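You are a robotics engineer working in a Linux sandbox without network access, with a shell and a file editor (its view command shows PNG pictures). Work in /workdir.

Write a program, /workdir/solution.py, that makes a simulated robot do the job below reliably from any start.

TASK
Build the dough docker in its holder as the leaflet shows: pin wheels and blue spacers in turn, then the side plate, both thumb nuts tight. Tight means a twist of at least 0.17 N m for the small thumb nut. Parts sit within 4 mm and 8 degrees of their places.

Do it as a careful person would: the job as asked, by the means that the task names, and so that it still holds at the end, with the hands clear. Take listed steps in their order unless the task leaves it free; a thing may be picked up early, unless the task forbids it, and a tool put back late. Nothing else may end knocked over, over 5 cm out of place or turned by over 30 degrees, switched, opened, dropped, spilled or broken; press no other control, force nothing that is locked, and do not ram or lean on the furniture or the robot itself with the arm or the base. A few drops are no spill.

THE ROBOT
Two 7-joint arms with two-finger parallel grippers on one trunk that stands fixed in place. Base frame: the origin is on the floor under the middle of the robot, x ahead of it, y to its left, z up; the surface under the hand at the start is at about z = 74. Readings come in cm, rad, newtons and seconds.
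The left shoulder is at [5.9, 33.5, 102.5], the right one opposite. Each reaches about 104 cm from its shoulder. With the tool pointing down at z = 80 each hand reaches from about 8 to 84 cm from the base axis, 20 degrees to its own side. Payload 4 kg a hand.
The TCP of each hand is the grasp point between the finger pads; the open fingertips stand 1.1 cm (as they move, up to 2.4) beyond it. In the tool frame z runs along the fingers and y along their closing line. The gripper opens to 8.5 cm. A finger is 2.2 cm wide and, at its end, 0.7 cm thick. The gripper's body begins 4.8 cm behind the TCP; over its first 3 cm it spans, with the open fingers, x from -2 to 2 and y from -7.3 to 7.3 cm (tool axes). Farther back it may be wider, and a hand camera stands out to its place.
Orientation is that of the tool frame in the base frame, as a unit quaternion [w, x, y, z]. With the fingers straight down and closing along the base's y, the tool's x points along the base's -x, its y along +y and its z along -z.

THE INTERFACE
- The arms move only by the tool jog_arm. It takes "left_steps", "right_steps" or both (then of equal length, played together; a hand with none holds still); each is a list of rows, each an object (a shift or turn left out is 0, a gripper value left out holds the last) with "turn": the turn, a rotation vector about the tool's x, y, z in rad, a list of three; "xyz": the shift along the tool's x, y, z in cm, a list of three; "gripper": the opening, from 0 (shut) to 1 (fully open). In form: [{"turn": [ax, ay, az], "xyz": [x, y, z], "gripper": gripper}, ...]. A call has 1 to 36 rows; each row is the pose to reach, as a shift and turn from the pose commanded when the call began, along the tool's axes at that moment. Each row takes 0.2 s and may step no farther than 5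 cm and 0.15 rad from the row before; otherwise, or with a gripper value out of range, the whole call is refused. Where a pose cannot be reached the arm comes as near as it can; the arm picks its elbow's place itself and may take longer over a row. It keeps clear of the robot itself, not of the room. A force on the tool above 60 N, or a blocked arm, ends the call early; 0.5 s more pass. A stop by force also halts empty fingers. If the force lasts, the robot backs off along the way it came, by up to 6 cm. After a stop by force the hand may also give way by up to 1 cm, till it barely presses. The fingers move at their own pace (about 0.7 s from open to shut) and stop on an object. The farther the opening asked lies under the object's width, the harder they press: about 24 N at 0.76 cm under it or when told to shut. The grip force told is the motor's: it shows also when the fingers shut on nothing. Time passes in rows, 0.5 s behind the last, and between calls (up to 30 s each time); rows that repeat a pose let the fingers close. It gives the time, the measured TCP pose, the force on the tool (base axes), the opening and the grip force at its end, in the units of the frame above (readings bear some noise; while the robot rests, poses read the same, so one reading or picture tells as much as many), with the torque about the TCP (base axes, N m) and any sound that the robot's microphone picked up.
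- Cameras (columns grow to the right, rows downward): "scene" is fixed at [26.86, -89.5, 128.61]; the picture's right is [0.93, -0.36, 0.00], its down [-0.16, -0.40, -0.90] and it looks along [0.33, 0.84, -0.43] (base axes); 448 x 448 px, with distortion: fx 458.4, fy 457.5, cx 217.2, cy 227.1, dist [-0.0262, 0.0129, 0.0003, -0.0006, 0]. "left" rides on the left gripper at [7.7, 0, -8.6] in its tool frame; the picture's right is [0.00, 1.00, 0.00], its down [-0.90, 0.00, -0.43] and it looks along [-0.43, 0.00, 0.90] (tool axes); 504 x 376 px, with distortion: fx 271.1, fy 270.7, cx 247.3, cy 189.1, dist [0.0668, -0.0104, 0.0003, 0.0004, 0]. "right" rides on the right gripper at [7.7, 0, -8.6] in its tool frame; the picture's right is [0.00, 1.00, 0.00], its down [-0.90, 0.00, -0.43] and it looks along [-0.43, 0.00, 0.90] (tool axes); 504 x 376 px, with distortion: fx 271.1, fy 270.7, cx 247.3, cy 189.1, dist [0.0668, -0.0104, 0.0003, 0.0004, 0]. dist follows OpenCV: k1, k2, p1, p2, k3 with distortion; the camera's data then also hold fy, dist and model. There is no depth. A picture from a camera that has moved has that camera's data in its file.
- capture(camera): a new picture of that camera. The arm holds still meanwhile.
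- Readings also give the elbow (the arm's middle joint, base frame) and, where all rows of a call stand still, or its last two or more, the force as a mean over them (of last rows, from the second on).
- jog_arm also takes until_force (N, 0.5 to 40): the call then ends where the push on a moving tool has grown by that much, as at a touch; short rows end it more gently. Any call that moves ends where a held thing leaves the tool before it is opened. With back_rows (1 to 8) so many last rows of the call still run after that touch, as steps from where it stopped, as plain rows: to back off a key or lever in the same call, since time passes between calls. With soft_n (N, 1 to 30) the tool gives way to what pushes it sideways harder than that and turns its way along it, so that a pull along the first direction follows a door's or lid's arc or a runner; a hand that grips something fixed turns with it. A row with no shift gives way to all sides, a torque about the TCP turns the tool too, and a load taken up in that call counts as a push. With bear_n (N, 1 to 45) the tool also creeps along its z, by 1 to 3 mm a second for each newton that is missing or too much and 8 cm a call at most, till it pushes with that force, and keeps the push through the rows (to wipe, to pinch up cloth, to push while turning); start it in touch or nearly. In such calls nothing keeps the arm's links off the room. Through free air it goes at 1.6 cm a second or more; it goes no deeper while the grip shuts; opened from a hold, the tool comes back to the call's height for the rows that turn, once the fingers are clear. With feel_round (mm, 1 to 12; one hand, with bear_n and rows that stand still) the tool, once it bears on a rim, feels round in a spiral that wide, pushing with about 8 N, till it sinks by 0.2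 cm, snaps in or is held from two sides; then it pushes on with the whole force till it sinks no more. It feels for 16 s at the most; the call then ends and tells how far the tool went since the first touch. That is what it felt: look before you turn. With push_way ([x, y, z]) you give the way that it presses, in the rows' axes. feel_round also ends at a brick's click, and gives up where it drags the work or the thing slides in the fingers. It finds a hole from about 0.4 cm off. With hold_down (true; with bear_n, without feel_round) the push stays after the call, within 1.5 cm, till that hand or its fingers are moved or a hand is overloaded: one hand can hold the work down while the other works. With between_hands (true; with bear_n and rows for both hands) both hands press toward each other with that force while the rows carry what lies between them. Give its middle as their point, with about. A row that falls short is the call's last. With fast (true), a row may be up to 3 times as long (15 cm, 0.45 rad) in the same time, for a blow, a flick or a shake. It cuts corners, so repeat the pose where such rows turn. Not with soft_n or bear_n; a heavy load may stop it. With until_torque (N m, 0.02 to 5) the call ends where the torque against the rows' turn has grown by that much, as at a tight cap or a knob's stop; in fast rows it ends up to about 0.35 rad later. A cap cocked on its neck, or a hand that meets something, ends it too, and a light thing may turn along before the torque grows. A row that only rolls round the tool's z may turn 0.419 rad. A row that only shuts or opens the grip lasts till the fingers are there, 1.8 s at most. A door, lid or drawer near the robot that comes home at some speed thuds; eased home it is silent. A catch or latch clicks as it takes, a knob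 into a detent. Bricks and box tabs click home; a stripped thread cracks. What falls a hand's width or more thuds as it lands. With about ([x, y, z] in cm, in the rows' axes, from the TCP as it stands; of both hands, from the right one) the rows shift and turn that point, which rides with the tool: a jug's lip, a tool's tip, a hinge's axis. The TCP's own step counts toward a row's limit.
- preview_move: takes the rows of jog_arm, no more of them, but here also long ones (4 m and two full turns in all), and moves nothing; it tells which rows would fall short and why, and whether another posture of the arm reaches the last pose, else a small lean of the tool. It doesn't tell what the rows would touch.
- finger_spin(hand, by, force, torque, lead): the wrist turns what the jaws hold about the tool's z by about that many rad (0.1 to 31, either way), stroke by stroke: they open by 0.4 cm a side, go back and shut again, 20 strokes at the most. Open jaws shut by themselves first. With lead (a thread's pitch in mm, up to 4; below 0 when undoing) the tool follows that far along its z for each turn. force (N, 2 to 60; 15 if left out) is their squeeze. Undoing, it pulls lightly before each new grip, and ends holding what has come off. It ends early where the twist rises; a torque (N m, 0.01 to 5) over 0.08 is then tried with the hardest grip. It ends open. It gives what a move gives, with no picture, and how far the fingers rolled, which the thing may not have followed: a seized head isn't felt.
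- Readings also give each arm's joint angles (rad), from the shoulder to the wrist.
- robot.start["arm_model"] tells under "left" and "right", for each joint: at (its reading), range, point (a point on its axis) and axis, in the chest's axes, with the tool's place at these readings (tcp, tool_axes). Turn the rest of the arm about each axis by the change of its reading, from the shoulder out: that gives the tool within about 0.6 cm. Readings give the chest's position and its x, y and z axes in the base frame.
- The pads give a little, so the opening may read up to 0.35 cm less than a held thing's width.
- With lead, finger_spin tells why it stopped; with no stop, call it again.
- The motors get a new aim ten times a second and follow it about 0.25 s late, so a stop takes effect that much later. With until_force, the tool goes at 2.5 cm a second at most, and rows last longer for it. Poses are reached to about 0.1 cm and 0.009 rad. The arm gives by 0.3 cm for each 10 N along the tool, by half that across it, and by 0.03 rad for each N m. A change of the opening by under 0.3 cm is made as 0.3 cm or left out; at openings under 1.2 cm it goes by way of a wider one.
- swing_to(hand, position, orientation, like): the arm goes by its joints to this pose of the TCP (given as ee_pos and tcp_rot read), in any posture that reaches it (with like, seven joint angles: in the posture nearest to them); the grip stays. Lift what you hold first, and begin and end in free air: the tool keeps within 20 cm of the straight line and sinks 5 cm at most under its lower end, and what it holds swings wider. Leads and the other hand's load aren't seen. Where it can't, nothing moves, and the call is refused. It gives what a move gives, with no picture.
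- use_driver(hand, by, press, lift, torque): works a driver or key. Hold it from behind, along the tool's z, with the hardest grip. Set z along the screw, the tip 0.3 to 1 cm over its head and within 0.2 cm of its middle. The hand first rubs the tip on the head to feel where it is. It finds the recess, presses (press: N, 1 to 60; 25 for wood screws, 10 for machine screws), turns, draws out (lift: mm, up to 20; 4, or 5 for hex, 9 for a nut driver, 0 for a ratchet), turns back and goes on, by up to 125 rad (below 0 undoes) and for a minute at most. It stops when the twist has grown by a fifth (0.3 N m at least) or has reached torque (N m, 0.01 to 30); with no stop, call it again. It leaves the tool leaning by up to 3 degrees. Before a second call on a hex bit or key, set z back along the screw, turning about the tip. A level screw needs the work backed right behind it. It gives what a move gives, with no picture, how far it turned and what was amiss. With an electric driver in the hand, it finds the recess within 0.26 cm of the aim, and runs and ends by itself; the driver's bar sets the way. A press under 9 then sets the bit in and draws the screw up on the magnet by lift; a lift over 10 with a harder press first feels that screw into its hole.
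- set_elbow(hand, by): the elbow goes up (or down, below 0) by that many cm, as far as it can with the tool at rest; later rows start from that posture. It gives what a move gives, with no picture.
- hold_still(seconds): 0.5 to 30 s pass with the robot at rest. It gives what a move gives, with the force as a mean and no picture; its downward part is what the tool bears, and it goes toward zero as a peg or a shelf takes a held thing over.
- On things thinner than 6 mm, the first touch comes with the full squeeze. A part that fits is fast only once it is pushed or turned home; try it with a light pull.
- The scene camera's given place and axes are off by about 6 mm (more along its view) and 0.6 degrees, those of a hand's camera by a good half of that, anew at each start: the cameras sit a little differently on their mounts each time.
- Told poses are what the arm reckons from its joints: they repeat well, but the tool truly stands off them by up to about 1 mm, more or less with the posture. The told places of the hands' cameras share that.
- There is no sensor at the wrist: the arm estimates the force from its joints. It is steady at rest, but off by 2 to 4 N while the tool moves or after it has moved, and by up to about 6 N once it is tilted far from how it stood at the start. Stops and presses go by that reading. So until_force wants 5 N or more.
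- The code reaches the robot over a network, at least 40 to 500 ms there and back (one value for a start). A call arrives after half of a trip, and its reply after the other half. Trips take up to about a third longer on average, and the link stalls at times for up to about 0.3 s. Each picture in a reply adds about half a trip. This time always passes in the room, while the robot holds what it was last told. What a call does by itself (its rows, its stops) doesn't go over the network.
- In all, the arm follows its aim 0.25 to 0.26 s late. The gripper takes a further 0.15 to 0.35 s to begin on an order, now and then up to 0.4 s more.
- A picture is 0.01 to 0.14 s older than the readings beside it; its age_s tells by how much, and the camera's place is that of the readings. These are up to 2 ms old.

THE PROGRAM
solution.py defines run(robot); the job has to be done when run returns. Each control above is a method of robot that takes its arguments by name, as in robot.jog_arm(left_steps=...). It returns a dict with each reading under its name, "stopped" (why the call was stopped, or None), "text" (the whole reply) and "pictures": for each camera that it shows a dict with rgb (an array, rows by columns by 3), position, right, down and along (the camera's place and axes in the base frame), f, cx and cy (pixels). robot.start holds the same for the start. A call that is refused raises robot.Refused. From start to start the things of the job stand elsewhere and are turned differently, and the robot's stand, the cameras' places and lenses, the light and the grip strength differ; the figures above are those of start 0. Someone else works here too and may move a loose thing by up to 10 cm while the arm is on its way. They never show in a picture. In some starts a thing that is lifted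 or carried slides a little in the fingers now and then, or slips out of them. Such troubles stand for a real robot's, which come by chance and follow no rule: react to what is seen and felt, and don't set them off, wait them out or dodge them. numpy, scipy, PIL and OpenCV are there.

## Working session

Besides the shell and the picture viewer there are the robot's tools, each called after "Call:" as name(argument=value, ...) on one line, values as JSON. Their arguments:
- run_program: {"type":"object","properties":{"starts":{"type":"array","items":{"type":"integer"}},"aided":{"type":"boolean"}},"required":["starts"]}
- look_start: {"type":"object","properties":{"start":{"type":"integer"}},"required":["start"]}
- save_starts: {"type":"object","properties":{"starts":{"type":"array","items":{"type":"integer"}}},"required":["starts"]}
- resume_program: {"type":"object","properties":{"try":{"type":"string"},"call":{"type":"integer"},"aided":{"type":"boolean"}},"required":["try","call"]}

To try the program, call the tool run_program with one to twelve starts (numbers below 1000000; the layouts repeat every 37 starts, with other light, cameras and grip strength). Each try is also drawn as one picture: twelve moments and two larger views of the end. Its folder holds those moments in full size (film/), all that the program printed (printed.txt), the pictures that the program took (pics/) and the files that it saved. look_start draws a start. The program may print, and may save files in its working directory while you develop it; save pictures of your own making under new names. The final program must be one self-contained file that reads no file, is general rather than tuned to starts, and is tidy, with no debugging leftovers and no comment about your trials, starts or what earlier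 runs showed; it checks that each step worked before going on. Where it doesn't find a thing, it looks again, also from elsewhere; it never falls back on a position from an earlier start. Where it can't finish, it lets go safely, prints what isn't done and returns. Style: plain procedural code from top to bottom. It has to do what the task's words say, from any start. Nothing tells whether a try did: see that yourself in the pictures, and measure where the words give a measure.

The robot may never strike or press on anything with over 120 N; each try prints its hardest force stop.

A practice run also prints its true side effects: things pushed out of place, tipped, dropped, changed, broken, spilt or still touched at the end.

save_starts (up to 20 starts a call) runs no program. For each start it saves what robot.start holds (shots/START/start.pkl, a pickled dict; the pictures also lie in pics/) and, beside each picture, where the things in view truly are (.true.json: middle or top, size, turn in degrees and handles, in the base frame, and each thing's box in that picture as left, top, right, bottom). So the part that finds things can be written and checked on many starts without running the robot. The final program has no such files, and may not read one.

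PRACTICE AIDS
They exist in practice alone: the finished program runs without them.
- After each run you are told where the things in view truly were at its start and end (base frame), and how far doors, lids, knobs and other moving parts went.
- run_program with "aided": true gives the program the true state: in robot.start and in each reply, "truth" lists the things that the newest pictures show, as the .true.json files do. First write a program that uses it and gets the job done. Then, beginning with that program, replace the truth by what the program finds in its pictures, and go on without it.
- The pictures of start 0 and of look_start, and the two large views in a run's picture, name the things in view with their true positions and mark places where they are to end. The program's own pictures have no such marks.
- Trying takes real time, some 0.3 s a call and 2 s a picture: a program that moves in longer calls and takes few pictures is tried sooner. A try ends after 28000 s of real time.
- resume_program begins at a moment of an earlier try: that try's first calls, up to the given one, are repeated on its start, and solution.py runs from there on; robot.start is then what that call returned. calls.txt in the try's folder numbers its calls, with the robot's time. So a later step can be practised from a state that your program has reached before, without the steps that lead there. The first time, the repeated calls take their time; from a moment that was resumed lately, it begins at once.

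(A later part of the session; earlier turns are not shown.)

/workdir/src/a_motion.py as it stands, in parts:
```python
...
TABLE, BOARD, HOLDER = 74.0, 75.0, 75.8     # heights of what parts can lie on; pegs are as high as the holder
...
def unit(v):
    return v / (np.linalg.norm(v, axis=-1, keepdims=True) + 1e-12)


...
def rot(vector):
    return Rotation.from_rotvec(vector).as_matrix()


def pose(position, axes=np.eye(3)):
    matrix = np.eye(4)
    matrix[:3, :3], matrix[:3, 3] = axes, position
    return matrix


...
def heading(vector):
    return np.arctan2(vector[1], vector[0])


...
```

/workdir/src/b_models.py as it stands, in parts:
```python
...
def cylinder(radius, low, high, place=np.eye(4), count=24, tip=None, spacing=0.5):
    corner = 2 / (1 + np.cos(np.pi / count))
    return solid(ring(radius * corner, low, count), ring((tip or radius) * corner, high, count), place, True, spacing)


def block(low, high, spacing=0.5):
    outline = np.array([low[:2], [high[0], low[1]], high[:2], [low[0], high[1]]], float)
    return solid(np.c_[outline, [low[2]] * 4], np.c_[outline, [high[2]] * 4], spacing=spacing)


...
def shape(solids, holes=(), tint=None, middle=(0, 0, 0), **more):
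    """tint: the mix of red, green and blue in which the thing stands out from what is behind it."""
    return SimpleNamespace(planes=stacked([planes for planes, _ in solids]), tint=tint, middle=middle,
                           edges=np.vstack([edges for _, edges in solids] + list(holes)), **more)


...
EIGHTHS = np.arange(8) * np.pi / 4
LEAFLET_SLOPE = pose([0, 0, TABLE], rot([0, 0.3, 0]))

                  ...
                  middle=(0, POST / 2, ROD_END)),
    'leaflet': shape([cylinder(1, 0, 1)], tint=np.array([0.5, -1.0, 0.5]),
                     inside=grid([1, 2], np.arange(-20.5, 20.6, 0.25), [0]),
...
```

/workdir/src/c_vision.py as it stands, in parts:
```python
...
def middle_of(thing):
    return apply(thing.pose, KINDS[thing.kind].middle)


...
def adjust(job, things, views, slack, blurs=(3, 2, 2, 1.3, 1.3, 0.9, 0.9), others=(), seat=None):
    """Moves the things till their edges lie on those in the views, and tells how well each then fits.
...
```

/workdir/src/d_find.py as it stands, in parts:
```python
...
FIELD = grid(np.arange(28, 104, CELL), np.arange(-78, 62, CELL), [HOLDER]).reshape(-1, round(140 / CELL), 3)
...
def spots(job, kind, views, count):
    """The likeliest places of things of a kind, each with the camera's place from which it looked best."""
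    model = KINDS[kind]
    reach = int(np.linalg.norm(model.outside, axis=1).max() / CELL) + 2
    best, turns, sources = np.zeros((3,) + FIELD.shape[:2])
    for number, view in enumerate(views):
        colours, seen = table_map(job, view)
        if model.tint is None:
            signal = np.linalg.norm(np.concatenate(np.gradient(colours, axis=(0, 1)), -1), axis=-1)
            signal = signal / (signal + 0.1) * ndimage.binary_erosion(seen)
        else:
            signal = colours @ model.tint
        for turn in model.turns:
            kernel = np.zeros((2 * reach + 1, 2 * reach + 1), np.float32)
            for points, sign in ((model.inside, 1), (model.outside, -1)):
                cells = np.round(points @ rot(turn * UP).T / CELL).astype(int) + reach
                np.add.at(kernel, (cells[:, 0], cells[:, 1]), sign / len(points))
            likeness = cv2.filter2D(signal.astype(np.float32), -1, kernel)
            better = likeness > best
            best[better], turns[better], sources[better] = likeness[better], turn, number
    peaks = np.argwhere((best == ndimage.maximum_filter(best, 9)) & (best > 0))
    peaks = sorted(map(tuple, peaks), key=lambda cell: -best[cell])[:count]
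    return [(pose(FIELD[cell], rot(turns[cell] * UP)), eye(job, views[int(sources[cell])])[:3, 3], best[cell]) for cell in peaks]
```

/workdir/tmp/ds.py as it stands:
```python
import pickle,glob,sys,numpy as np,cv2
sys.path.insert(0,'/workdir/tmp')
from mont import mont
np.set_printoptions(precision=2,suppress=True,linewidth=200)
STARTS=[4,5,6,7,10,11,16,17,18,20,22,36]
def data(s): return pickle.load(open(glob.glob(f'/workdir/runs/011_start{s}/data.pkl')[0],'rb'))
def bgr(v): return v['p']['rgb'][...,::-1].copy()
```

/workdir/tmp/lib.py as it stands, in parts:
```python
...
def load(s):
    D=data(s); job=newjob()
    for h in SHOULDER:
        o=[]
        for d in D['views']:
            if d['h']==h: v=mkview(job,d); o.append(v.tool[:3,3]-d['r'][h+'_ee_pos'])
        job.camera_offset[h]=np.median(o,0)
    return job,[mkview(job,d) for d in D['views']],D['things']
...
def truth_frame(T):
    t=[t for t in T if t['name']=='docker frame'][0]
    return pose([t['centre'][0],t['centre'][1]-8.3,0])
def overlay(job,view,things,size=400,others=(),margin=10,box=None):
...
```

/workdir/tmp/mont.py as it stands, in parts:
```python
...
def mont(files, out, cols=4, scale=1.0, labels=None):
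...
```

View /workdir/tmp/a.png

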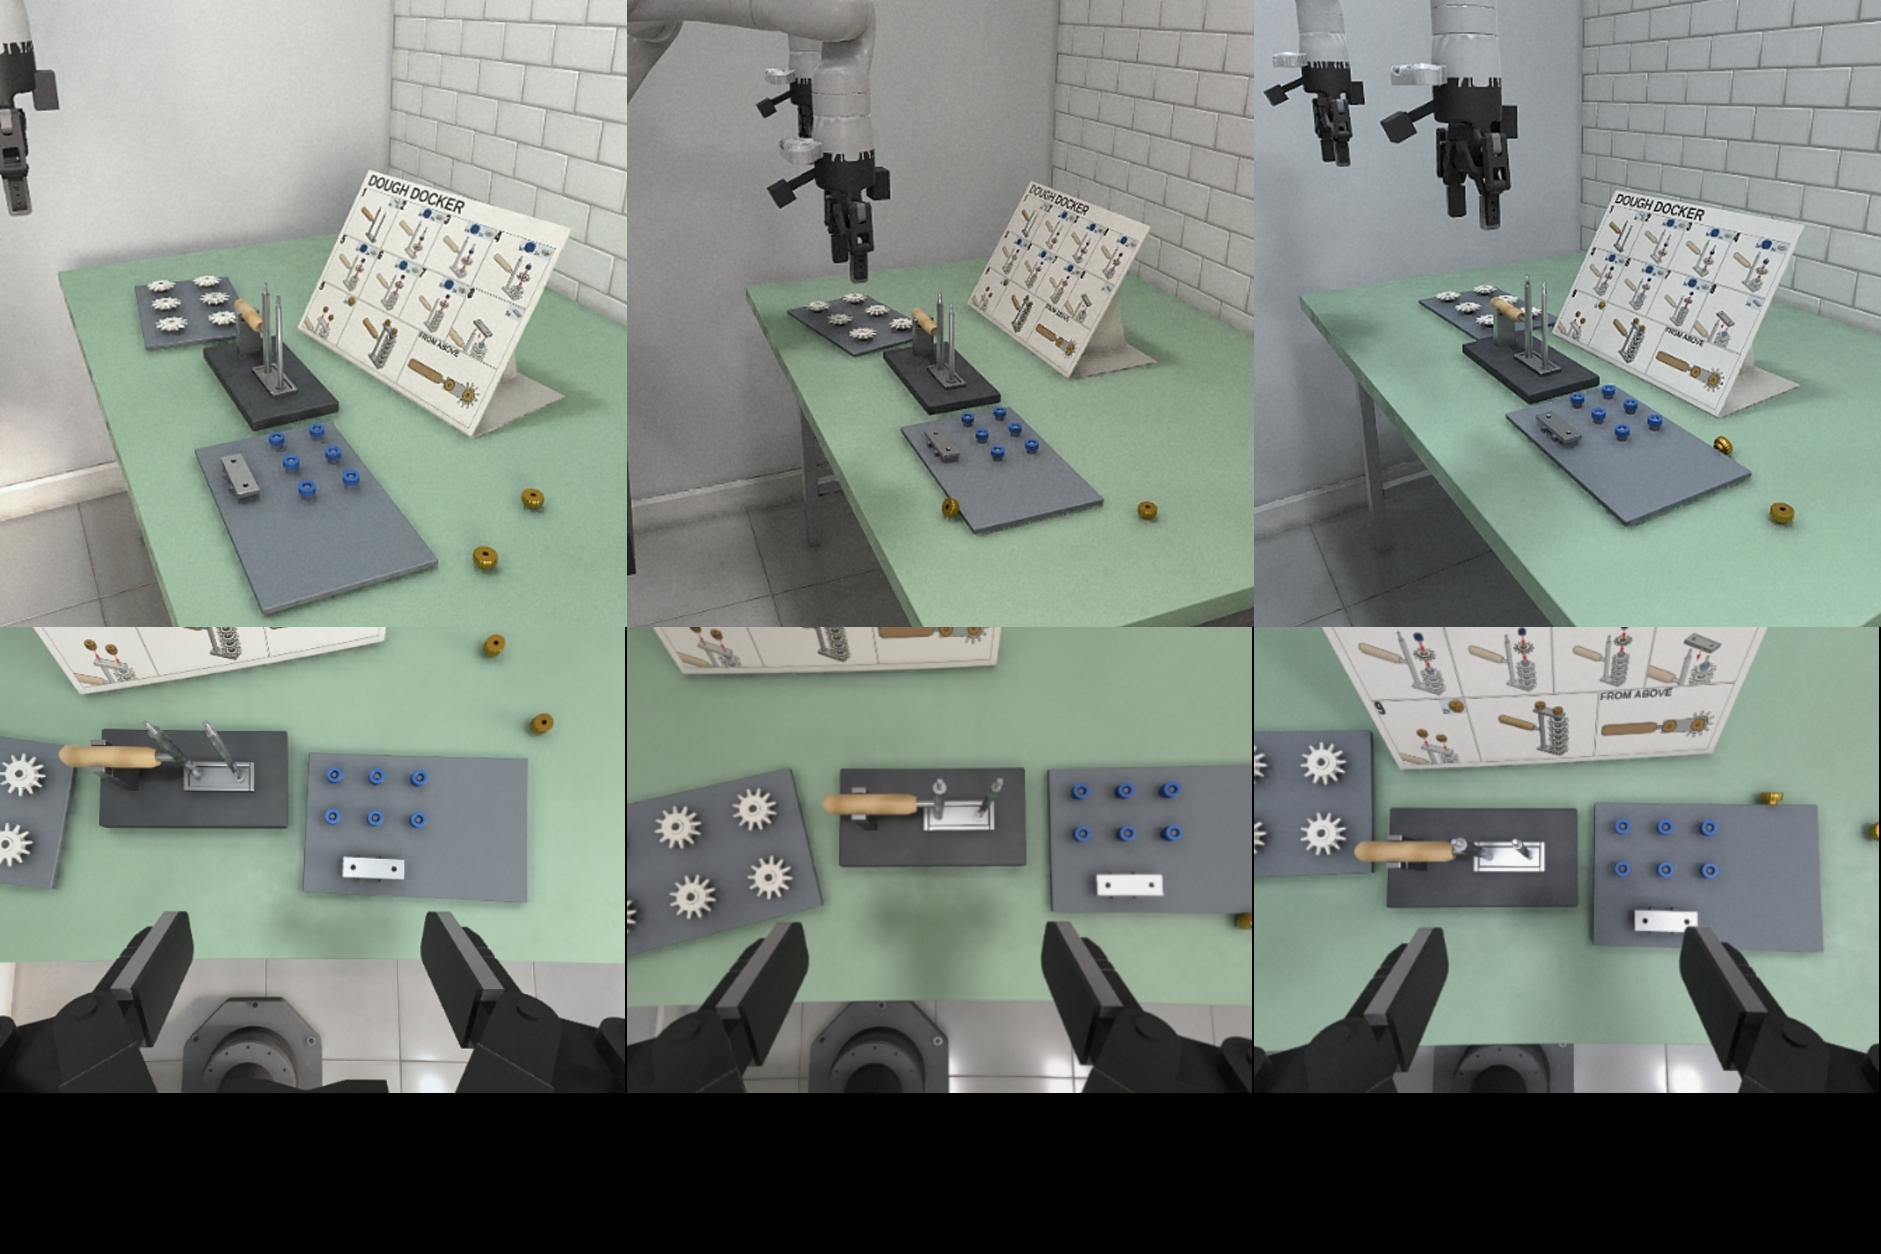

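```bash
cd /workdir && python3 - <<'EOF'
s=open('/workdir/src/b_models.py').read()
s=s.replace("def block(low, high, spacing=0.5):","def block(low, high, spacing=0.5, place=np.eye(4)):").replace("[high[2]] * 4], spacing=spacing)","[high[2]] * 4], place, spacing=spacing)")
s=s.replace("rot([0, 0.3, 0]))","rot([0, 0.52, 0]))").replace("shape([cylinder(1, 0, 1)], tint=np.array([0.5, -1.0, 0.5]),","shape([block([-0.3, -21, 0], [0, 21, 30.5], 2, LEAFLET_SLOPE)], tint=np.array([1.0, -2.0, 1.0]), middle=(0, 0, TABLE),")
open('/workdir/src/b_models.py','w').write(s)
s=open('/workdir/src/d_find.py').read()
s=s.replace("""            likeness = cv2.filter2D(signal.astype(np.float32), -1, kernel)
""","""            likeness = cv2.filter2D(signal.astype(np.float32), -1, kernel) * steepness
""").replace("""        if model.tint is None:
            signal =""","""        steepness = np.sqrt(unit(eye(job, view)[:3, 3] - FIELD)[..., 2])
        if model.tint is None:
            signal =""")
open('/workdir/src/d_find.py','w').write(s)
EOF
cd tmp && cat > t12.py <<'EOF'
from lib import *
np.set_printoptions(precision=2,suppress=True,linewidth=220)
ims=[]
for s in STARTS:
    job,V,T=load(s); job.seat=pickle.load(open(f'seat{s}.pkl','rb')); F=truth_frame(T)
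    W=[V[i] for i in (0,1,2,3,13,15,16,17,22)]
    C=[]
    for p,_,v in spots(job,'leaflet',W,5):
        p[2,3]=0; t=SimpleNamespace(kind='leaflet',pose=p); adjust(job,[t],W,np.diag([3,3,0,0,.05,.1]),(12,12,8,8,5,5,3,3,2,2)); C.append(t)
    t=max(C,key=lambda t:t.score)
    print(s,np.array([c.score for c in C]),middle_of(t)-F[:3,3],round(heading(t.pose[:3,1])-np.pi/2,2),'lean',round(.52+np.arcsin(-t.pose[2,0]),3))
    if s in (4,36): ims+=[overlay(job,V[i],[t],500) for i in (1,2,17,13)]
mont(ims,'a.png',4)
EOF
python3 t12.py
```

```text
4 [0.8  0.29 0.27 0.22 0.19] [15.9   1.29 74.  ] 0.18 lean 0.491
5 [0.15 0.58 0.15 0.16 0.08] [24.47 11.56 74.  ] -0.34 lean 0.481
6 [0.72 0.19 0.15 0.21 0.15] [21.95 -0.79 74.  ] -0.15 lean 0.499
7 [0.69 0.13 0.13 0.17 0.12] [22.93  8.14 74.  ] -0.09 lean 0.499
10 [0.71 0.27 0.02 0.12 0.02] [19.91 15.03 74.  ] -0.23 lean 0.517
11 [0.69 0.17 0.16 0.22 0.13] [20.08  4.42 74.  ] -0.03 lean 0.504
16 [0.25 0.13 0.2  0.69 0.1 ] [25.02  6.78 74.  ] -0.29 lean 0.539
17 [0.7  0.22 0.2  0.26 0.24] [19.8   3.34 74.  ] -0.01 lean 0.476
18 [0.68 0.12 0.13 0.13 0.21] [18.77 15.68 74.  ] -0.2 lean 0.508
20 [0.17 0.68 0.25 0.27 0.14] [24.25  1.85 74.  ] 0.08 lean 0.496
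22 [0.08 0.71 0.15 0.15 0.16] [20.64 18.28 74.  ] 0.04 lean 0.5
36 [0.67 0.12 0.11 0.13 0.11] [13.33 -3.38 74.  ] 0.06 lean 0.514
```

View /workdir/tmp/a.png

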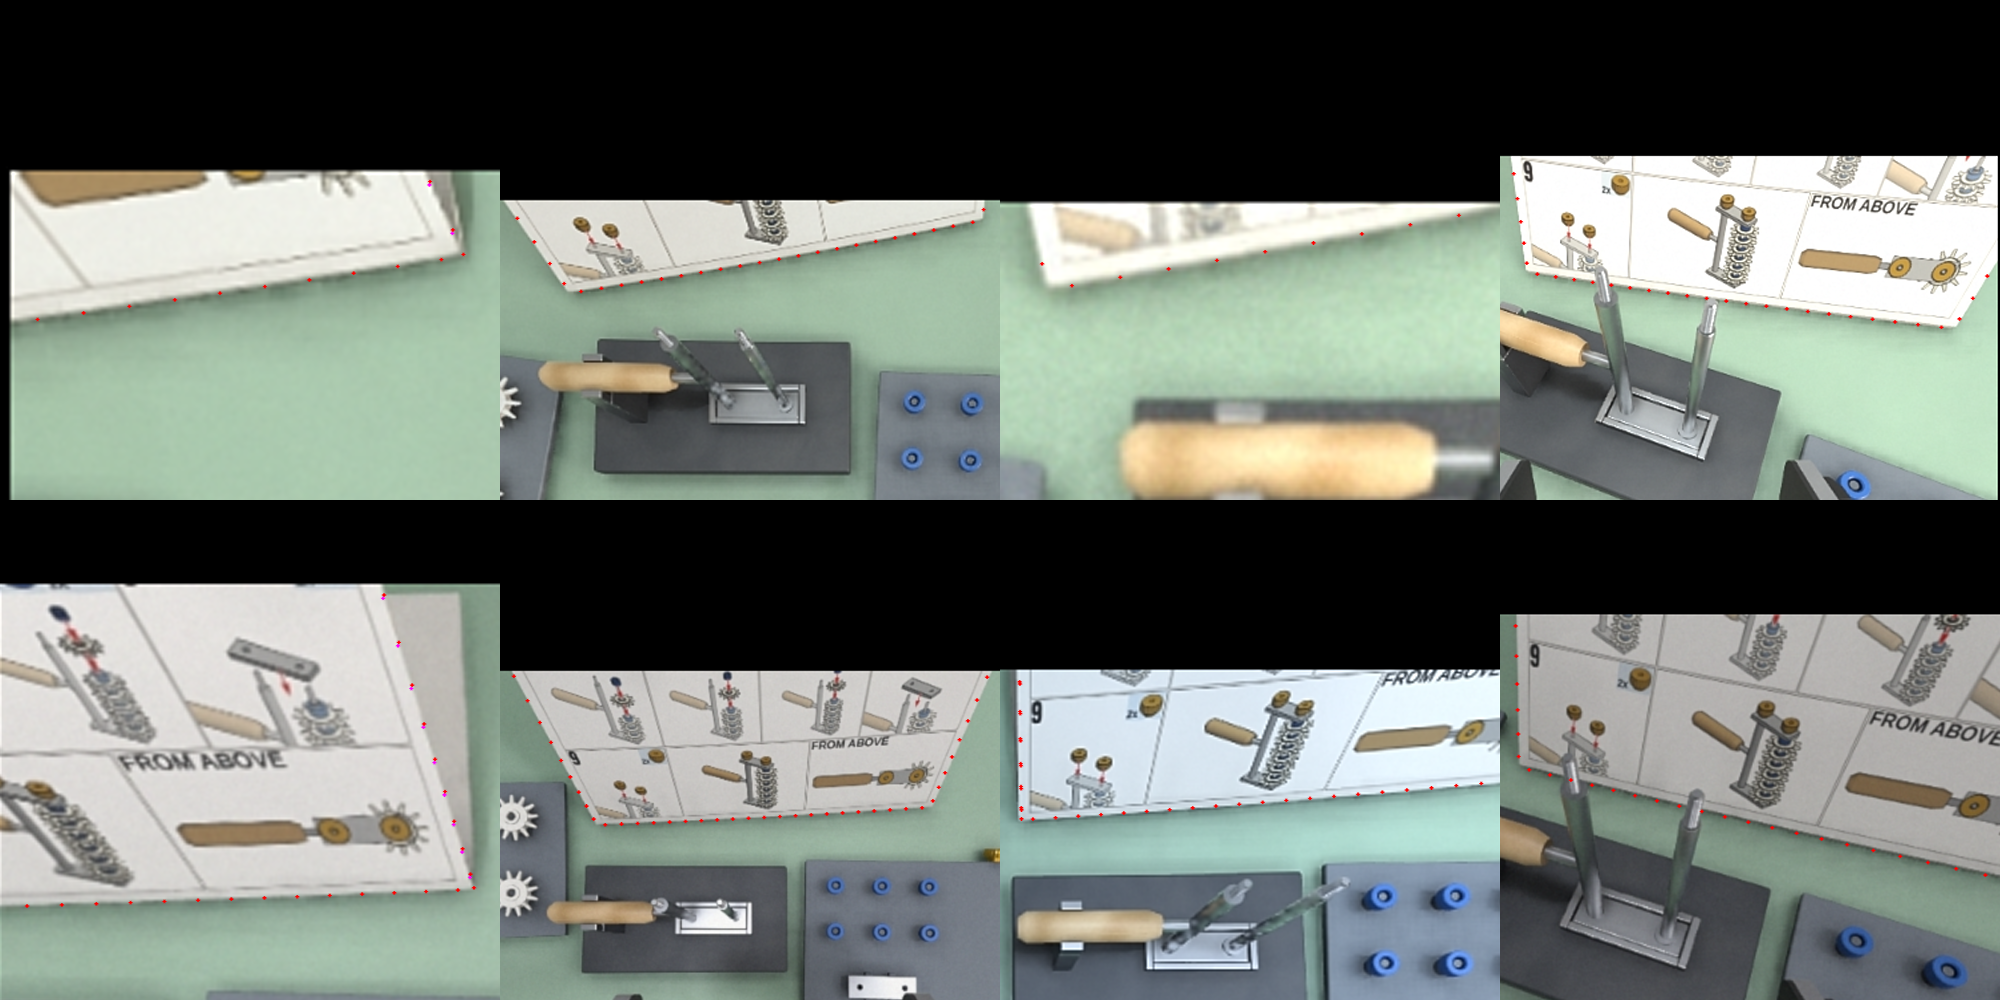

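```bash
cd /workdir && cut -c1-200 runs/010_start0/printed.txt | head -70; echo; cut -c1-170 runs/009_start0/printed.txt | tail -40 | head -34
```

```text
(array([59.55, -3.99, 92.35]), array([ 5.09, -0.01,  0.  ]))
grip 547.4 [59.55 -4.   92.35] e [ 0.  -0.1  0. ] F [-1.4, 0.7, -0.9] M [-0.06, -0.04, -0.31] w 2.33 24.0 [ 0.89  0.96  1.03  1.03 -0.78  1.51 -1.25]  
stroke 9.3 548.6 [59.55 -4.   92.35] e [ 0.  -0.1  0. ] F [-1.0, 1.6, 0.1] M [-0.13, -0.09, -0.22] w 2.33 23.8 [ 0.89  0.97  1.04  1.03 -0.8   1.51 -1.35]  
grip 551.2 [59.55 -4.   92.35] e [ 0.  -0.1  0. ] F [-1.1, 1.4, -0.1] M [-0.15, -0.08, -0.23] w 3.36 0.0 [ 0.89  0.97  1.04  1.03 -0.8   1.51 -1.35]  
TWIST 0 -0.31 -0.22 -0.23 -0.23 0.01 0.0
   T small thumb nut [59.5, -4.0, 90.3] -142.0 0 [89.5, 91.0]
grip 553.1 [59.55 -4.   92.35] e [ 0.  -0.1  0. ] F [-1.1, 1.2, -0.2] M [-0.11, -0.1, -0.23] w 2.33 23.9 [ 0.89  0.97  1.04  1.03 -0.8   1.51 -1.35]  
stroke 8.2 554.3 [59.55 -4.   92.35] e [ 0.  -0.1  0. ] F [-1.1, -0.8, 1.7] M [0.27, -0.2, -0.18] w 2.33 23.6 [ 0.9   0.97  1.05  1.04 -0.81  1.51 -1.44]  
grip 557.0 [59.55 -4.   92.35] e [ 0.  -0.1  0. ] F [-1.0, -0.9, 1.6] M [0.29, -0.17, -0.21] w 3.36 0.0 [ 0.9   0.97  1.05  1.04 -0.81  1.51 -1.44]  
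TWIST 1 -0.23 -0.18 -0.21 -0.21 0.03 0.0
   T small thumb nut [59.5, -4.0, 90.2] -147.0 0 [89.5, 91.0]
grip 559.0 [59.55 -4.01 92.35] e [ 0.  -0.2  0. ] F [-0.9, -1.0, 1.4] M [0.28, -0.18, -0.23] w 2.33 23.3 [ 0.9   0.97  1.05  1.04 -0.81  1.51 -1.44]  
stroke 10.7 560.2 [59.54 -4.   92.35] e [-0.1 -0.1  0. ] F [0.3, 2.6, 1.3] M [-0.27, 0.11, -0.02] w 2.33 23.6 [ 0.91  0.98  1.09  1.04 -0.84  1.53 -1.52]  
grip 562.9 [59.55 -4.01 92.35] e [ 0.  -0.2  0. ] F [0.8, 2.7, 1.2] M [-0.26, 0.11, -0.04] w 3.36 0.0 [ 0.91  0.98  1.09  1.04 -0.84  1.53 -1.52]  
TWIST 2 -0.23 -0.02 -0.03 -0.04 0.02 0.01
   T small thumb nut [59.5, -4.0, 90.2] -153.0 0 [89.5, 91.0]
grip 564.9 [59.54 -4.01 92.35] e [-0.1 -0.2  0. ] F [0.6, 2.3, 1.3] M [-0.24, 0.09, -0.07] w 2.33 24.2 [ 0.91  0.98  1.09  1.04 -0.84  1.53 -1.52]  
stroke 8.9 566.1 [59.54 -4.   92.35] e [-0.1 -0.1  0. ] F [-1.0, 1.1, 1.9] M [-0.3, -0.12, -0.14] w 2.33 23.5 [ 0.91  0.99  1.1   1.04 -0.85  1.53 -1.62]  
grip 568.8 [59.55 -4.   92.36] e [ 0.  -0.1  0.1] F [-0.9, 1.5, 1.8] M [-0.29, -0.13, -0.18] w 3.36 0.0 [ 0.91  0.99  1.1   1.04 -0.85  1.53 -1.62]  
TWIST 3 -0.07 -0.14 -0.15 -0.18 0.04 0.03
   T small thumb nut [59.5, -4.0, 90.2] -159.0 0 [89.5, 91.0]
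grip 570.7 [59.54 -4.   92.36] e [-0.1 -0.1  0.1] F [-1.1, 1.4, 1.7] M [-0.28, -0.16, -0.17] w 2.33 23.7 [ 0.91  0.99  1.1   1.04 -0.85  1.53 -1.62]  
stroke 8.1 571.9 [59.53 -4.   92.36] e [-0.2 -0.1  0.1] F [0.1, 1.9, 0.9] M [-0.32, 0.06, -0.08] w 2.33 24.0 [ 0.92  0.99  1.11  1.04 -0.86  1.54 -1.72]  
grip 574.6 [59.54 -4.   92.36] e [-0.1 -0.1  0.1] F [0.3, 2.0, 0.9] M [-0.32, 0.05, -0.16] w 3.36 0.0 [ 0.92  0.99  1.11  1.04 -0.86  1.54 -1.72]  
TWIST 4 -0.17 -0.08 -0.12 -0.16 0.08 0.04
   T small thumb nut [59.5, -4.0, 90.2] -165.0 0 [89.5, 91.0]
grip 576.4 [59.53 -4.   92.36] e [-0.2 -0.1  0.1] F [0.4, 1.9, 0.9] M [-0.32, 0.11, -0.15] w 2.33 24.1 [ 0.92  0.99  1.11  1.04 -0.86  1.54 -1.72]  
stroke 5.5 577.6 [59.53 -4.   92.36] e [-0.2 -0.1  0.1] F [1.5, 1.8, 0.2] M [-0.21, 0.3, -0.11] w 2.33 23.7 [ 0.92  0.99  1.13  1.04 -0.87  1.54 -1.81]  
grip 580.1 [59.53 -4.   92.36] e [-0.2 -0.1  0.1] F [1.6, 1.7, 0.3] M [-0.21, 0.3, -0.21] w 3.36 0.1 [ 0.92  0.99  1.13  1.04 -0.87  1.54 -1.81]  
TWIST 5 -0.15 -0.11 -0.16 -0.21 0.1 0.05
   T small thumb nut [59.5, -4.0, 90.2] -170.0 0 [89.5, 91.0]
grip 581.9 [59.53 -4.   92.36] e [-0.2 -0.1  0.1] F [1.5, 1.6, 0.3] M [-0.19, 0.3, -0.19] w 2.33 23.5 [ 0.92  0.99  1.13  1.04 -0.87  1.54 -1.81]  
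stroke 5.9 583.1 [59.51 -4.   92.36] e [-0.4 -0.1  0.1] F [0.8, -0.2, -0.2] M [0.07, 0.15, -0.18] w 2.33 24.1 [ 0.92  1.    1.14  1.05 -0.88  1.54 -1.9 ]  
grip 585.8 [59.52 -4.   92.36] e [-0.3 -0.1  0.1] F [1.1, -0.1, -0.8] M [0.12, 0.21, -0.28] w 3.36 0.1 [ 0.92  1.    1.14  1.04 -0.88  1.54 -1.91]  
TWIST 6 -0.19 -0.18 -0.25 -0.28 0.1 0.03
   T small thumb nut [59.5, -4.0, 90.2] -176.0 0 [89.5, 91.0]
grip 587.6 [59.52 -4.   92.36] e [-0.3 -0.1  0.1] F [1.1, -0.1, -0.8] M [0.13, 0.21, -0.29] w 2.33 24.1 [ 0.92  1.    1.14  1.04 -0.88  1.55 -1.91]  
stroke 5.2 588.8 [59.5  -3.99 92.36] e [-0.5  0.   0.1] F [0.2, 0.2, 0.8] M [0.06, 0.26, 0.05] w 2.33 23.6 [ 0.93  1.    1.15  1.05 -0.89  1.55 -2.  ]  
grip 591.4 [59.56 -4.   92.36] e [ 0.1 -0.1  0.1] F [0.6, 0.6, 1.8] M [0.0, 0.28, -0.25] w 3.36 0.1 [ 0.92  1.    1.15  1.04 -0.89  1.55 -2.  ]  
TWIST 7 -0.29 0.05 -0.06 -0.25 0.3 0.19
   T small thumb nut [59.5, -4.0, 90.2] 179.0 0 [89.5, 91.0]
grip 593.3 [59.55 -3.99 92.38] e [0.  0.  0.3] F [0.0, 0.5, 2.0] M [0.05, 0.22, -0.24] w 2.33 23.6 [ 0.92  1.    1.15  1.04 -0.89  1.55 -2.  ]  
stroke 6.7 594.5 [59.52 -3.98 92.38] e [-0.3  0.1  0.3] F [-0.7, -0.4, -0.1] M [0.2, 0.08, 0.07] w 2.33 23.9 [ 0.93  1.01  1.19  1.05 -0.92  1.56 -2.08]  
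grip 597.4 [59.52 -3.99 92.38] e [-0.3  0.   0.3] F [-0.1, 0.1, 0.1] M [0.09, 0.01, -0.2] w 3.36 0.1 [ 0.93  1.02  1.19  1.05 -0.92  1.56 -2.09]  
TWIST 8 -0.24 0.07 -0.09 -0.2 0.27 0.11
   T small thumb nut [59.5, -4.0, 90.2] 174.0 0 [89.5, 91.0]
grip 599.2 [59.52 -3.98 92.38] e [-0.3  0.1  0.3] F [-0.2, 0.0, 0.1] M [0.12, 0.05, -0.19] w 2.33 23.8 [ 0.93  1.02  1.19  1.05 -0.92  1.56 -2.09]  
stroke 6.6 600.4 [59.52 -3.97 92.38] e [-0.3  0.2  0.3] F [-0.4, -0.5, -0.8] M [0.11, 0.07, 0.02] w 2.35 24.0 [ 0.94  1.02  1.2   1.05 -0.93  1.57 -2.17]  
grip 603.0 [59.52 -3.97 92.38] e [-0.3  0.2  0.3] F [0.2, -0.4, -0.3] M [0.02, 0.02, -0.28] w 3.29 0.2 [ 0.94  1.02  1.2   1.05 -0.93  1.57 -2.19]  
TWIST 9 -0.19 0.02 -0.13 -0.28 0.3 0.15
   T small thumb nut [59.5, -4.0, 90.2] 170.0 0 [89.5, 91.0]
grip 604.9 [59.6  -3.99 92.39] e [0.5 0.  0.4] F [0.2, -0.5, -0.7] M [0.06, 0.13, -0.16] w 2.35 23.7 [ 0.93  1.02  1.2   1.05 -0.93  1.57 -2.19]  
stroke 6.1 606.1 [59.56 -3.94 92.38] e [0.1 0.5 0.3] F [-1.4, 1.2, -0.1] M [-0.11, -0.1, 0.01] w 2.4 23.9 [ 0.94  1.02  1.21  1.05 -0.94  1.57 -2.28]  
grip 608.6 [59.57 -3.99 92.39] e [0.2 0.  0.4] F [0.5, 1.4, -1.7] M [-0.27, 0.11, -0.19] w 3.31 0.0 [ 0.94  1.02  1.22  1.05 -0.94  1.57 -2.29]  
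TWIST 10 -0.16 0.01 -0.08 -0.19 0.2 0.11
   T small thumb nut [59.5, -4.0, 90.2] 170.0 0 [89.5, 91.0]
grip 610.5 [59.56 -3.98 92.38] e [0.1 0.1 0.3] F [0.2, 1.2, -2.1] M [-0.17, 0.18, -0.18] w 2.45 23.6 [ 0.94  1.02  1.22  1.05 -0.94  1.57 -2.29]  
stroke 5.8 611.6 [59.56 -3.96 92.38] e [0.1 0.3 0.3] F [0.6, -1.0, -0.7] M [0.06, 0.05, -0.03] w 2.47 23.7 [ 0.94  1.03  1.23  1.05 -0.94  1.57 -2.37]  
grip 614.3 [59.56 -3.96 92.39] e [0.1 0.3 0.4] F [-0.2, -0.9, -1.3] M [0.0, -0.05, -0.23] w 3.29 0.0 [ 0.94  1.03  1.22  1.05 -0.94  1.58 -2.38]  
TWIST 11 -0.18 -0.03 -0.05 -0.23 0.2 0.18
   T small thumb nut [59.5, -4.0, 90.2] 169.0 0 [89.5, 91.0]
grip 616.2 [59.57 -3.96 92.39] e [0.2 0.3 0.4] F [-0.3, -1.3, -1.2] M [0.04, -0.07, -0.21] w 2.47 24.6 [ 0.94  1.03  1.22  1.05 -0.94  1.58 -2.38]  
stroke 5.6 617.4 [59.57 -3.95 92.39] e [0.2 0.4 0.4] F [-0.4, -1.1, -0.4] M [0.0, -0.03, -0.14] w 2.47 23.8 [ 0.94  1.03  1.23  1.05 -0.95  1.58 -2.47]  
grip 620.4 [59.57 -3.95 92.38] e [0.2 0.4 0.3] F [-1.2, -1.0, -1.3] M [0.04, -0.1, -0.29] w 3.29 0.1 [ 0.94  1.03  1.24  1.05 -0.95  1.58 -2.48]  
TWIST 12 -0.21 -0.14 -0.18 -0.29 0.15 0.11
   T small thumb nut [59.5, -4.0, 90.2] 169.0 0 [89.5, 91.0]
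grip 622.4 [59.58 -3.96 92.39] e [0.3 0.3 0.4] F [-1.0, -1.8, -1.4] M [0.13, -0.08, -0.3] w 2.47 24.0 [ 0.94  1.03  1.24  1.05 -0.95  1.58 -2.48]  
stroke 5.8 623.6 [59.59 -3.95 92.39] e [0.4 0.4 0.4] F [-0.4, -1.7, -0.4] M [0.16, -0.14, 0.01] w 2.47 24.0 [ 0.95  1.04  1.25  1.05 -0.96  1.58 -2.57]  
grip 626.4 [59.59 -3.95 92.39] e [0.4 0.4 0.4] F [-0.4, -1.5, 0.0] M [0.16, -0.04, -0.04] w 3.31 0.2 [ 0.95  1.04  1.25  1.05 -0.96  1.58 -2.58]  
TWIST 13 -0.3 0.01 0.0 -0.04 0.05 0.04

grip 838.7 [ 60.81 -27.2  108.34] e [ 218.58 -483.08   -1.32] F [-1.2, 2.2, 0.7] M [-0.36, -0.13, -0.22] w 1.49 0.0 [-0.41  1.12 -2.02  1.11  1.4   2.01  3.06]  
hold 840.5 [ 60.81 -27.2  108.34] e [ 218.58 -483.08   -1.32] F [-1.2, 2.3, 0.8] M [-0.38, -0.13, -0.22] w 1.49 0.1 [-0.41  1.12 -2.02  1.11  1.4   2.01  3.06]  
grip 842.1 [ 60.81 -27.2  108.34] e [ 218.58 -483.08   -1.32] F [-1.2, 2.2, 0.8] M [-0.35, -0.13, -0.2] w 3.29 0.1 [-0.41  1.12 -2.02  1.11  1.4   2.01  3.06]  
hold open 843.9 [ 60.81 -27.2  108.34] e [ 218.58 -483.08   -1.32] F [-1.2, 2.2, 0.8] M [-0.36, -0.13, -0.22] w 3.29 0.0 [-0.41  1.12 -2.02  1.11  1.4   2.01  3.06]  
grip 845.5 [ 60.81 -27.2  108.34] e [ 218.58 -483.08   -1.32] F [-1.3, 2.2, 0.8] M [-0.36, -0.13, -0.22] w 0.0 19.3 [-0.41  1.12 -2.02  1.11  1.4   2.01  3.06]  
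stroke 1.7 847.1 [ 59.02 -27.26 108.41] e [ 188.36 -495.64   -0.62] F [-0.5, 0.0, 0.5] M [0.17, 0.01, -0.21] w 0.0 19.2 [-0.46  1.07 -1.95  1.18  1.29  1.95  2.97]  
   T small thumb nut [59.5, -3.9, 90.3] -5.0 0 [89.5, 91.0]
hold 849.3 [ 59.03 -27.25 108.4 ] e [ 188.46 -495.54   -0.72] F [-0.6, 0.0, 0.5] M [0.16, -0.01, -0.21] w 0.0 19.7 [-0.46  1.07 -1.95  1.18  1.29  1.95  2.97]  
grip 850.9 [ 59.03 -27.25 108.4 ] e [ 188.46 -495.54   -0.72] F [-0.5, -0.1, 0.5] M [0.18, 0.01, -0.21] w 3.29 0.0 [-0.46  1.07 -1.95  1.18  1.29  1.95  2.97]  
hold open 852.7 [ 59.03 -27.25 108.4 ] e [ 188.46 -495.54   -0.72] F [-0.5, -0.1, 0.5] M [0.18, 0.01, -0.21] w 3.29 0.0 [-0.46  1.07 -1.95  1.18  1.29  1.95  2.97]  
grip 854.3 [ 59.03 -27.25 108.4 ] e [ 188.46 -495.54   -0.72] F [-0.6, -0.1, 0.5] M [0.16, 0.0, -0.21] w 0.0 19.4 [-0.46  1.07 -1.95  1.18  1.29  1.95  2.97]  
stroke 1.8 855.9 [ 57.35 -27.16 108.43] e [ 158.65 -505.84   -0.42] F [0.0, -0.7, -0.7] M [0.19, -0.06, -0.12] w 0.0 19.4 [-0.51  1.   -1.87  1.25  1.19  1.87  2.9 ]  
   T small thumb nut [59.5, -3.9, 90.3] -5.0 0 [89.5, 91.0]
hold 858.1 [ 57.36 -27.15 108.41] e [ 158.75 -505.74   -0.62] F [0.0, -0.8, -0.7] M [0.2, -0.07, -0.11] w 0.0 18.8 [-0.51  1.   -1.87  1.25  1.19  1.87  2.9 ]  
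grip 859.8 [ 57.36 -27.15 108.41] e [ 158.75 -505.74   -0.62] F [0.0, -0.8, -0.8] M [0.2, -0.06, -0.11] w 3.29 0.0 [-0.51  1.   -1.87  1.25  1.19  1.87  2.9 ]  
hold open 861.5 [ 57.36 -27.15 108.41] e [ 158.75 -505.74   -0.62] F [-0.1, -0.8, -0.8] M [0.2, -0.06, -0.11] w 3.29 0.1 [-0.51  1.   -1.87  1.25  1.19  1.87  2.9 ]  
grip 863.1 [ 57.36 -27.15 108.41] e [ 158.75 -505.74   -0.62] F [0.0, -0.8, -0.7] M [0.21, -0.06, -0.12] w 0.0 19.2 [-0.51  1.   -1.87  1.25  1.19  1.87  2.9 ]  
stroke 1.6 864.7 [ 55.66 -26.99 108.38] e [ 128.08 -514.55   -0.92] F [0.1, 0.7, 0.4] M [0.04, 0.0, -0.17] w 0.0 18.7 [-0.54  0.97 -1.85  1.31  1.14  1.84  2.8 ]  
   T small thumb nut [59.5, -3.9, 90.3] -5.0 0 [89.5, 91.0]
hold 867.0 [ 55.67 -26.98 108.38] e [ 128.18 -514.45   -0.92] F [0.2, 0.8, 0.4] M [0.03, 0.0, -0.18] w 0.0 19.2 [-0.54  0.97 -1.85  1.31  1.14  1.84  2.8 ]  
grip 868.4 [ 55.67 -26.98 108.38] e [ 128.18 -514.45   -0.92] F [0.2, 0.8, 0.5] M [0.02, 0.01, -0.17] w 3.29 0.0 [-0.54  0.97 -1.85  1.31  1.14  1.84  2.8 ]  
hold open 870.1 [ 55.67 -26.98 108.38] e [ 128.18 -514.45   -0.92] F [0.1, 0.8, 0.4] M [0.03, -0.01, -0.18] w 3.29 0.0 [-0.54  0.97 -1.85  1.31  1.14  1.84  2.8 ]  
grip 871.5 [ 55.67 -26.98 108.38] e [ 128.18 -514.45   -0.92] F [0.2, 0.8, 0.4] M [0.04, 0.0, -0.18] w 0.0 19.6 [-0.54  0.97 -1.85  1.31  1.14  1.84  2.8 ]  
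stroke 1.7 873.1 [ 53.92 -26.68 108.38] e [  96.42 -521.01   -0.92] F [-0.6, 1.0, -2.3] M [0.01, -0.09, -0.2] w 0.0 18.7 [-0.56  0.94 -1.86  1.37  1.1   1.82  2.7 ]  
   T small thumb nut [59.5, -3.9, 90.3] -5.0 0 [89.5, 91.0]
hold 875.4 [ 53.93 -26.68 108.37] e [  96.52 -521.01   -1.02] F [-0.6, 1.0, -2.4] M [0.01, -0.09, -0.2] w 0.0 19.3 [-0.56  0.94 -1.86  1.37  1.1   1.82  2.7 ]  
grip 877.0 [ 53.93 -26.68 108.37] e [  96.52 -521.01   -1.02] F [-0.6, 0.9, -2.4] M [0.01, -0.1, -0.2] w 3.29 0.0 [-0.56  0.94 -1.86  1.37  1.1   1.82  2.7 ]  
hold open 878.8 [ 53.93 -26.68 108.37] e [  96.52 -521.01   -1.02] F [-0.6, 1.0, -2.3] M [0.0, -0.11, -0.2] w 3.29 0.1 [-0.56  0.94 -1.86  1.37  1.1   1.82  2.7 ]  
grip 880.4 [ 53.93 -26.68 108.37] e [  96.52 -521.01   -1.02] F [-0.6, 1.0, -2.4] M [0.01, -0.1, -0.21] w 0.0 19.2 [-0.56  0.94 -1.86  1.37  1.1   1.82  2.7 ]  
stroke 1.7 882.0 [ 52.23 -26.33 108.4 ] e [  64.71 -526.2    -0.72] F [0.7, 0.9, -0.6] M [-0.14, 0.13, -0.19] w 0.0 19.6 [-0.58  0.92 -1.86  1.42  1.07  1.81  2.6 ]  
   T small thumb nut [59.5, -3.9, 90.3] -5.0 0 [89.5, 91.0]
hold 884.3 [ 52.24 -26.33 108.38] e [  64.81 -526.2    -0.92] F [0.8, 1.0, -0.7] M [-0.15, 0.13, -0.2] w 0.0 19.0 [-0.58  0.92 -1.86  1.42  1.07  1.81  2.6 ]  
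grip 885.8 [ 52.24 -26.34 108.38] e [  64.81 -526.3    -0.92] F [0.8, 1.0, -0.7] M [-0.15, 0.12, -0.2] w 3.29 0.0 [-0.58  0.92 -1.86  1.42  1.07  1.81  2.6 ]  
hold open 887.6 [ 52.24 -26.34 108.38] e [  64.81 -526.3    -0.92] F [0.8, 0.9, -0.7] M [-0.16, 0.12, -0.2] w 3.29 0.0 [-0.58  0.92 -1.86  1.42  1.07  1.81  2.6 ]  
```

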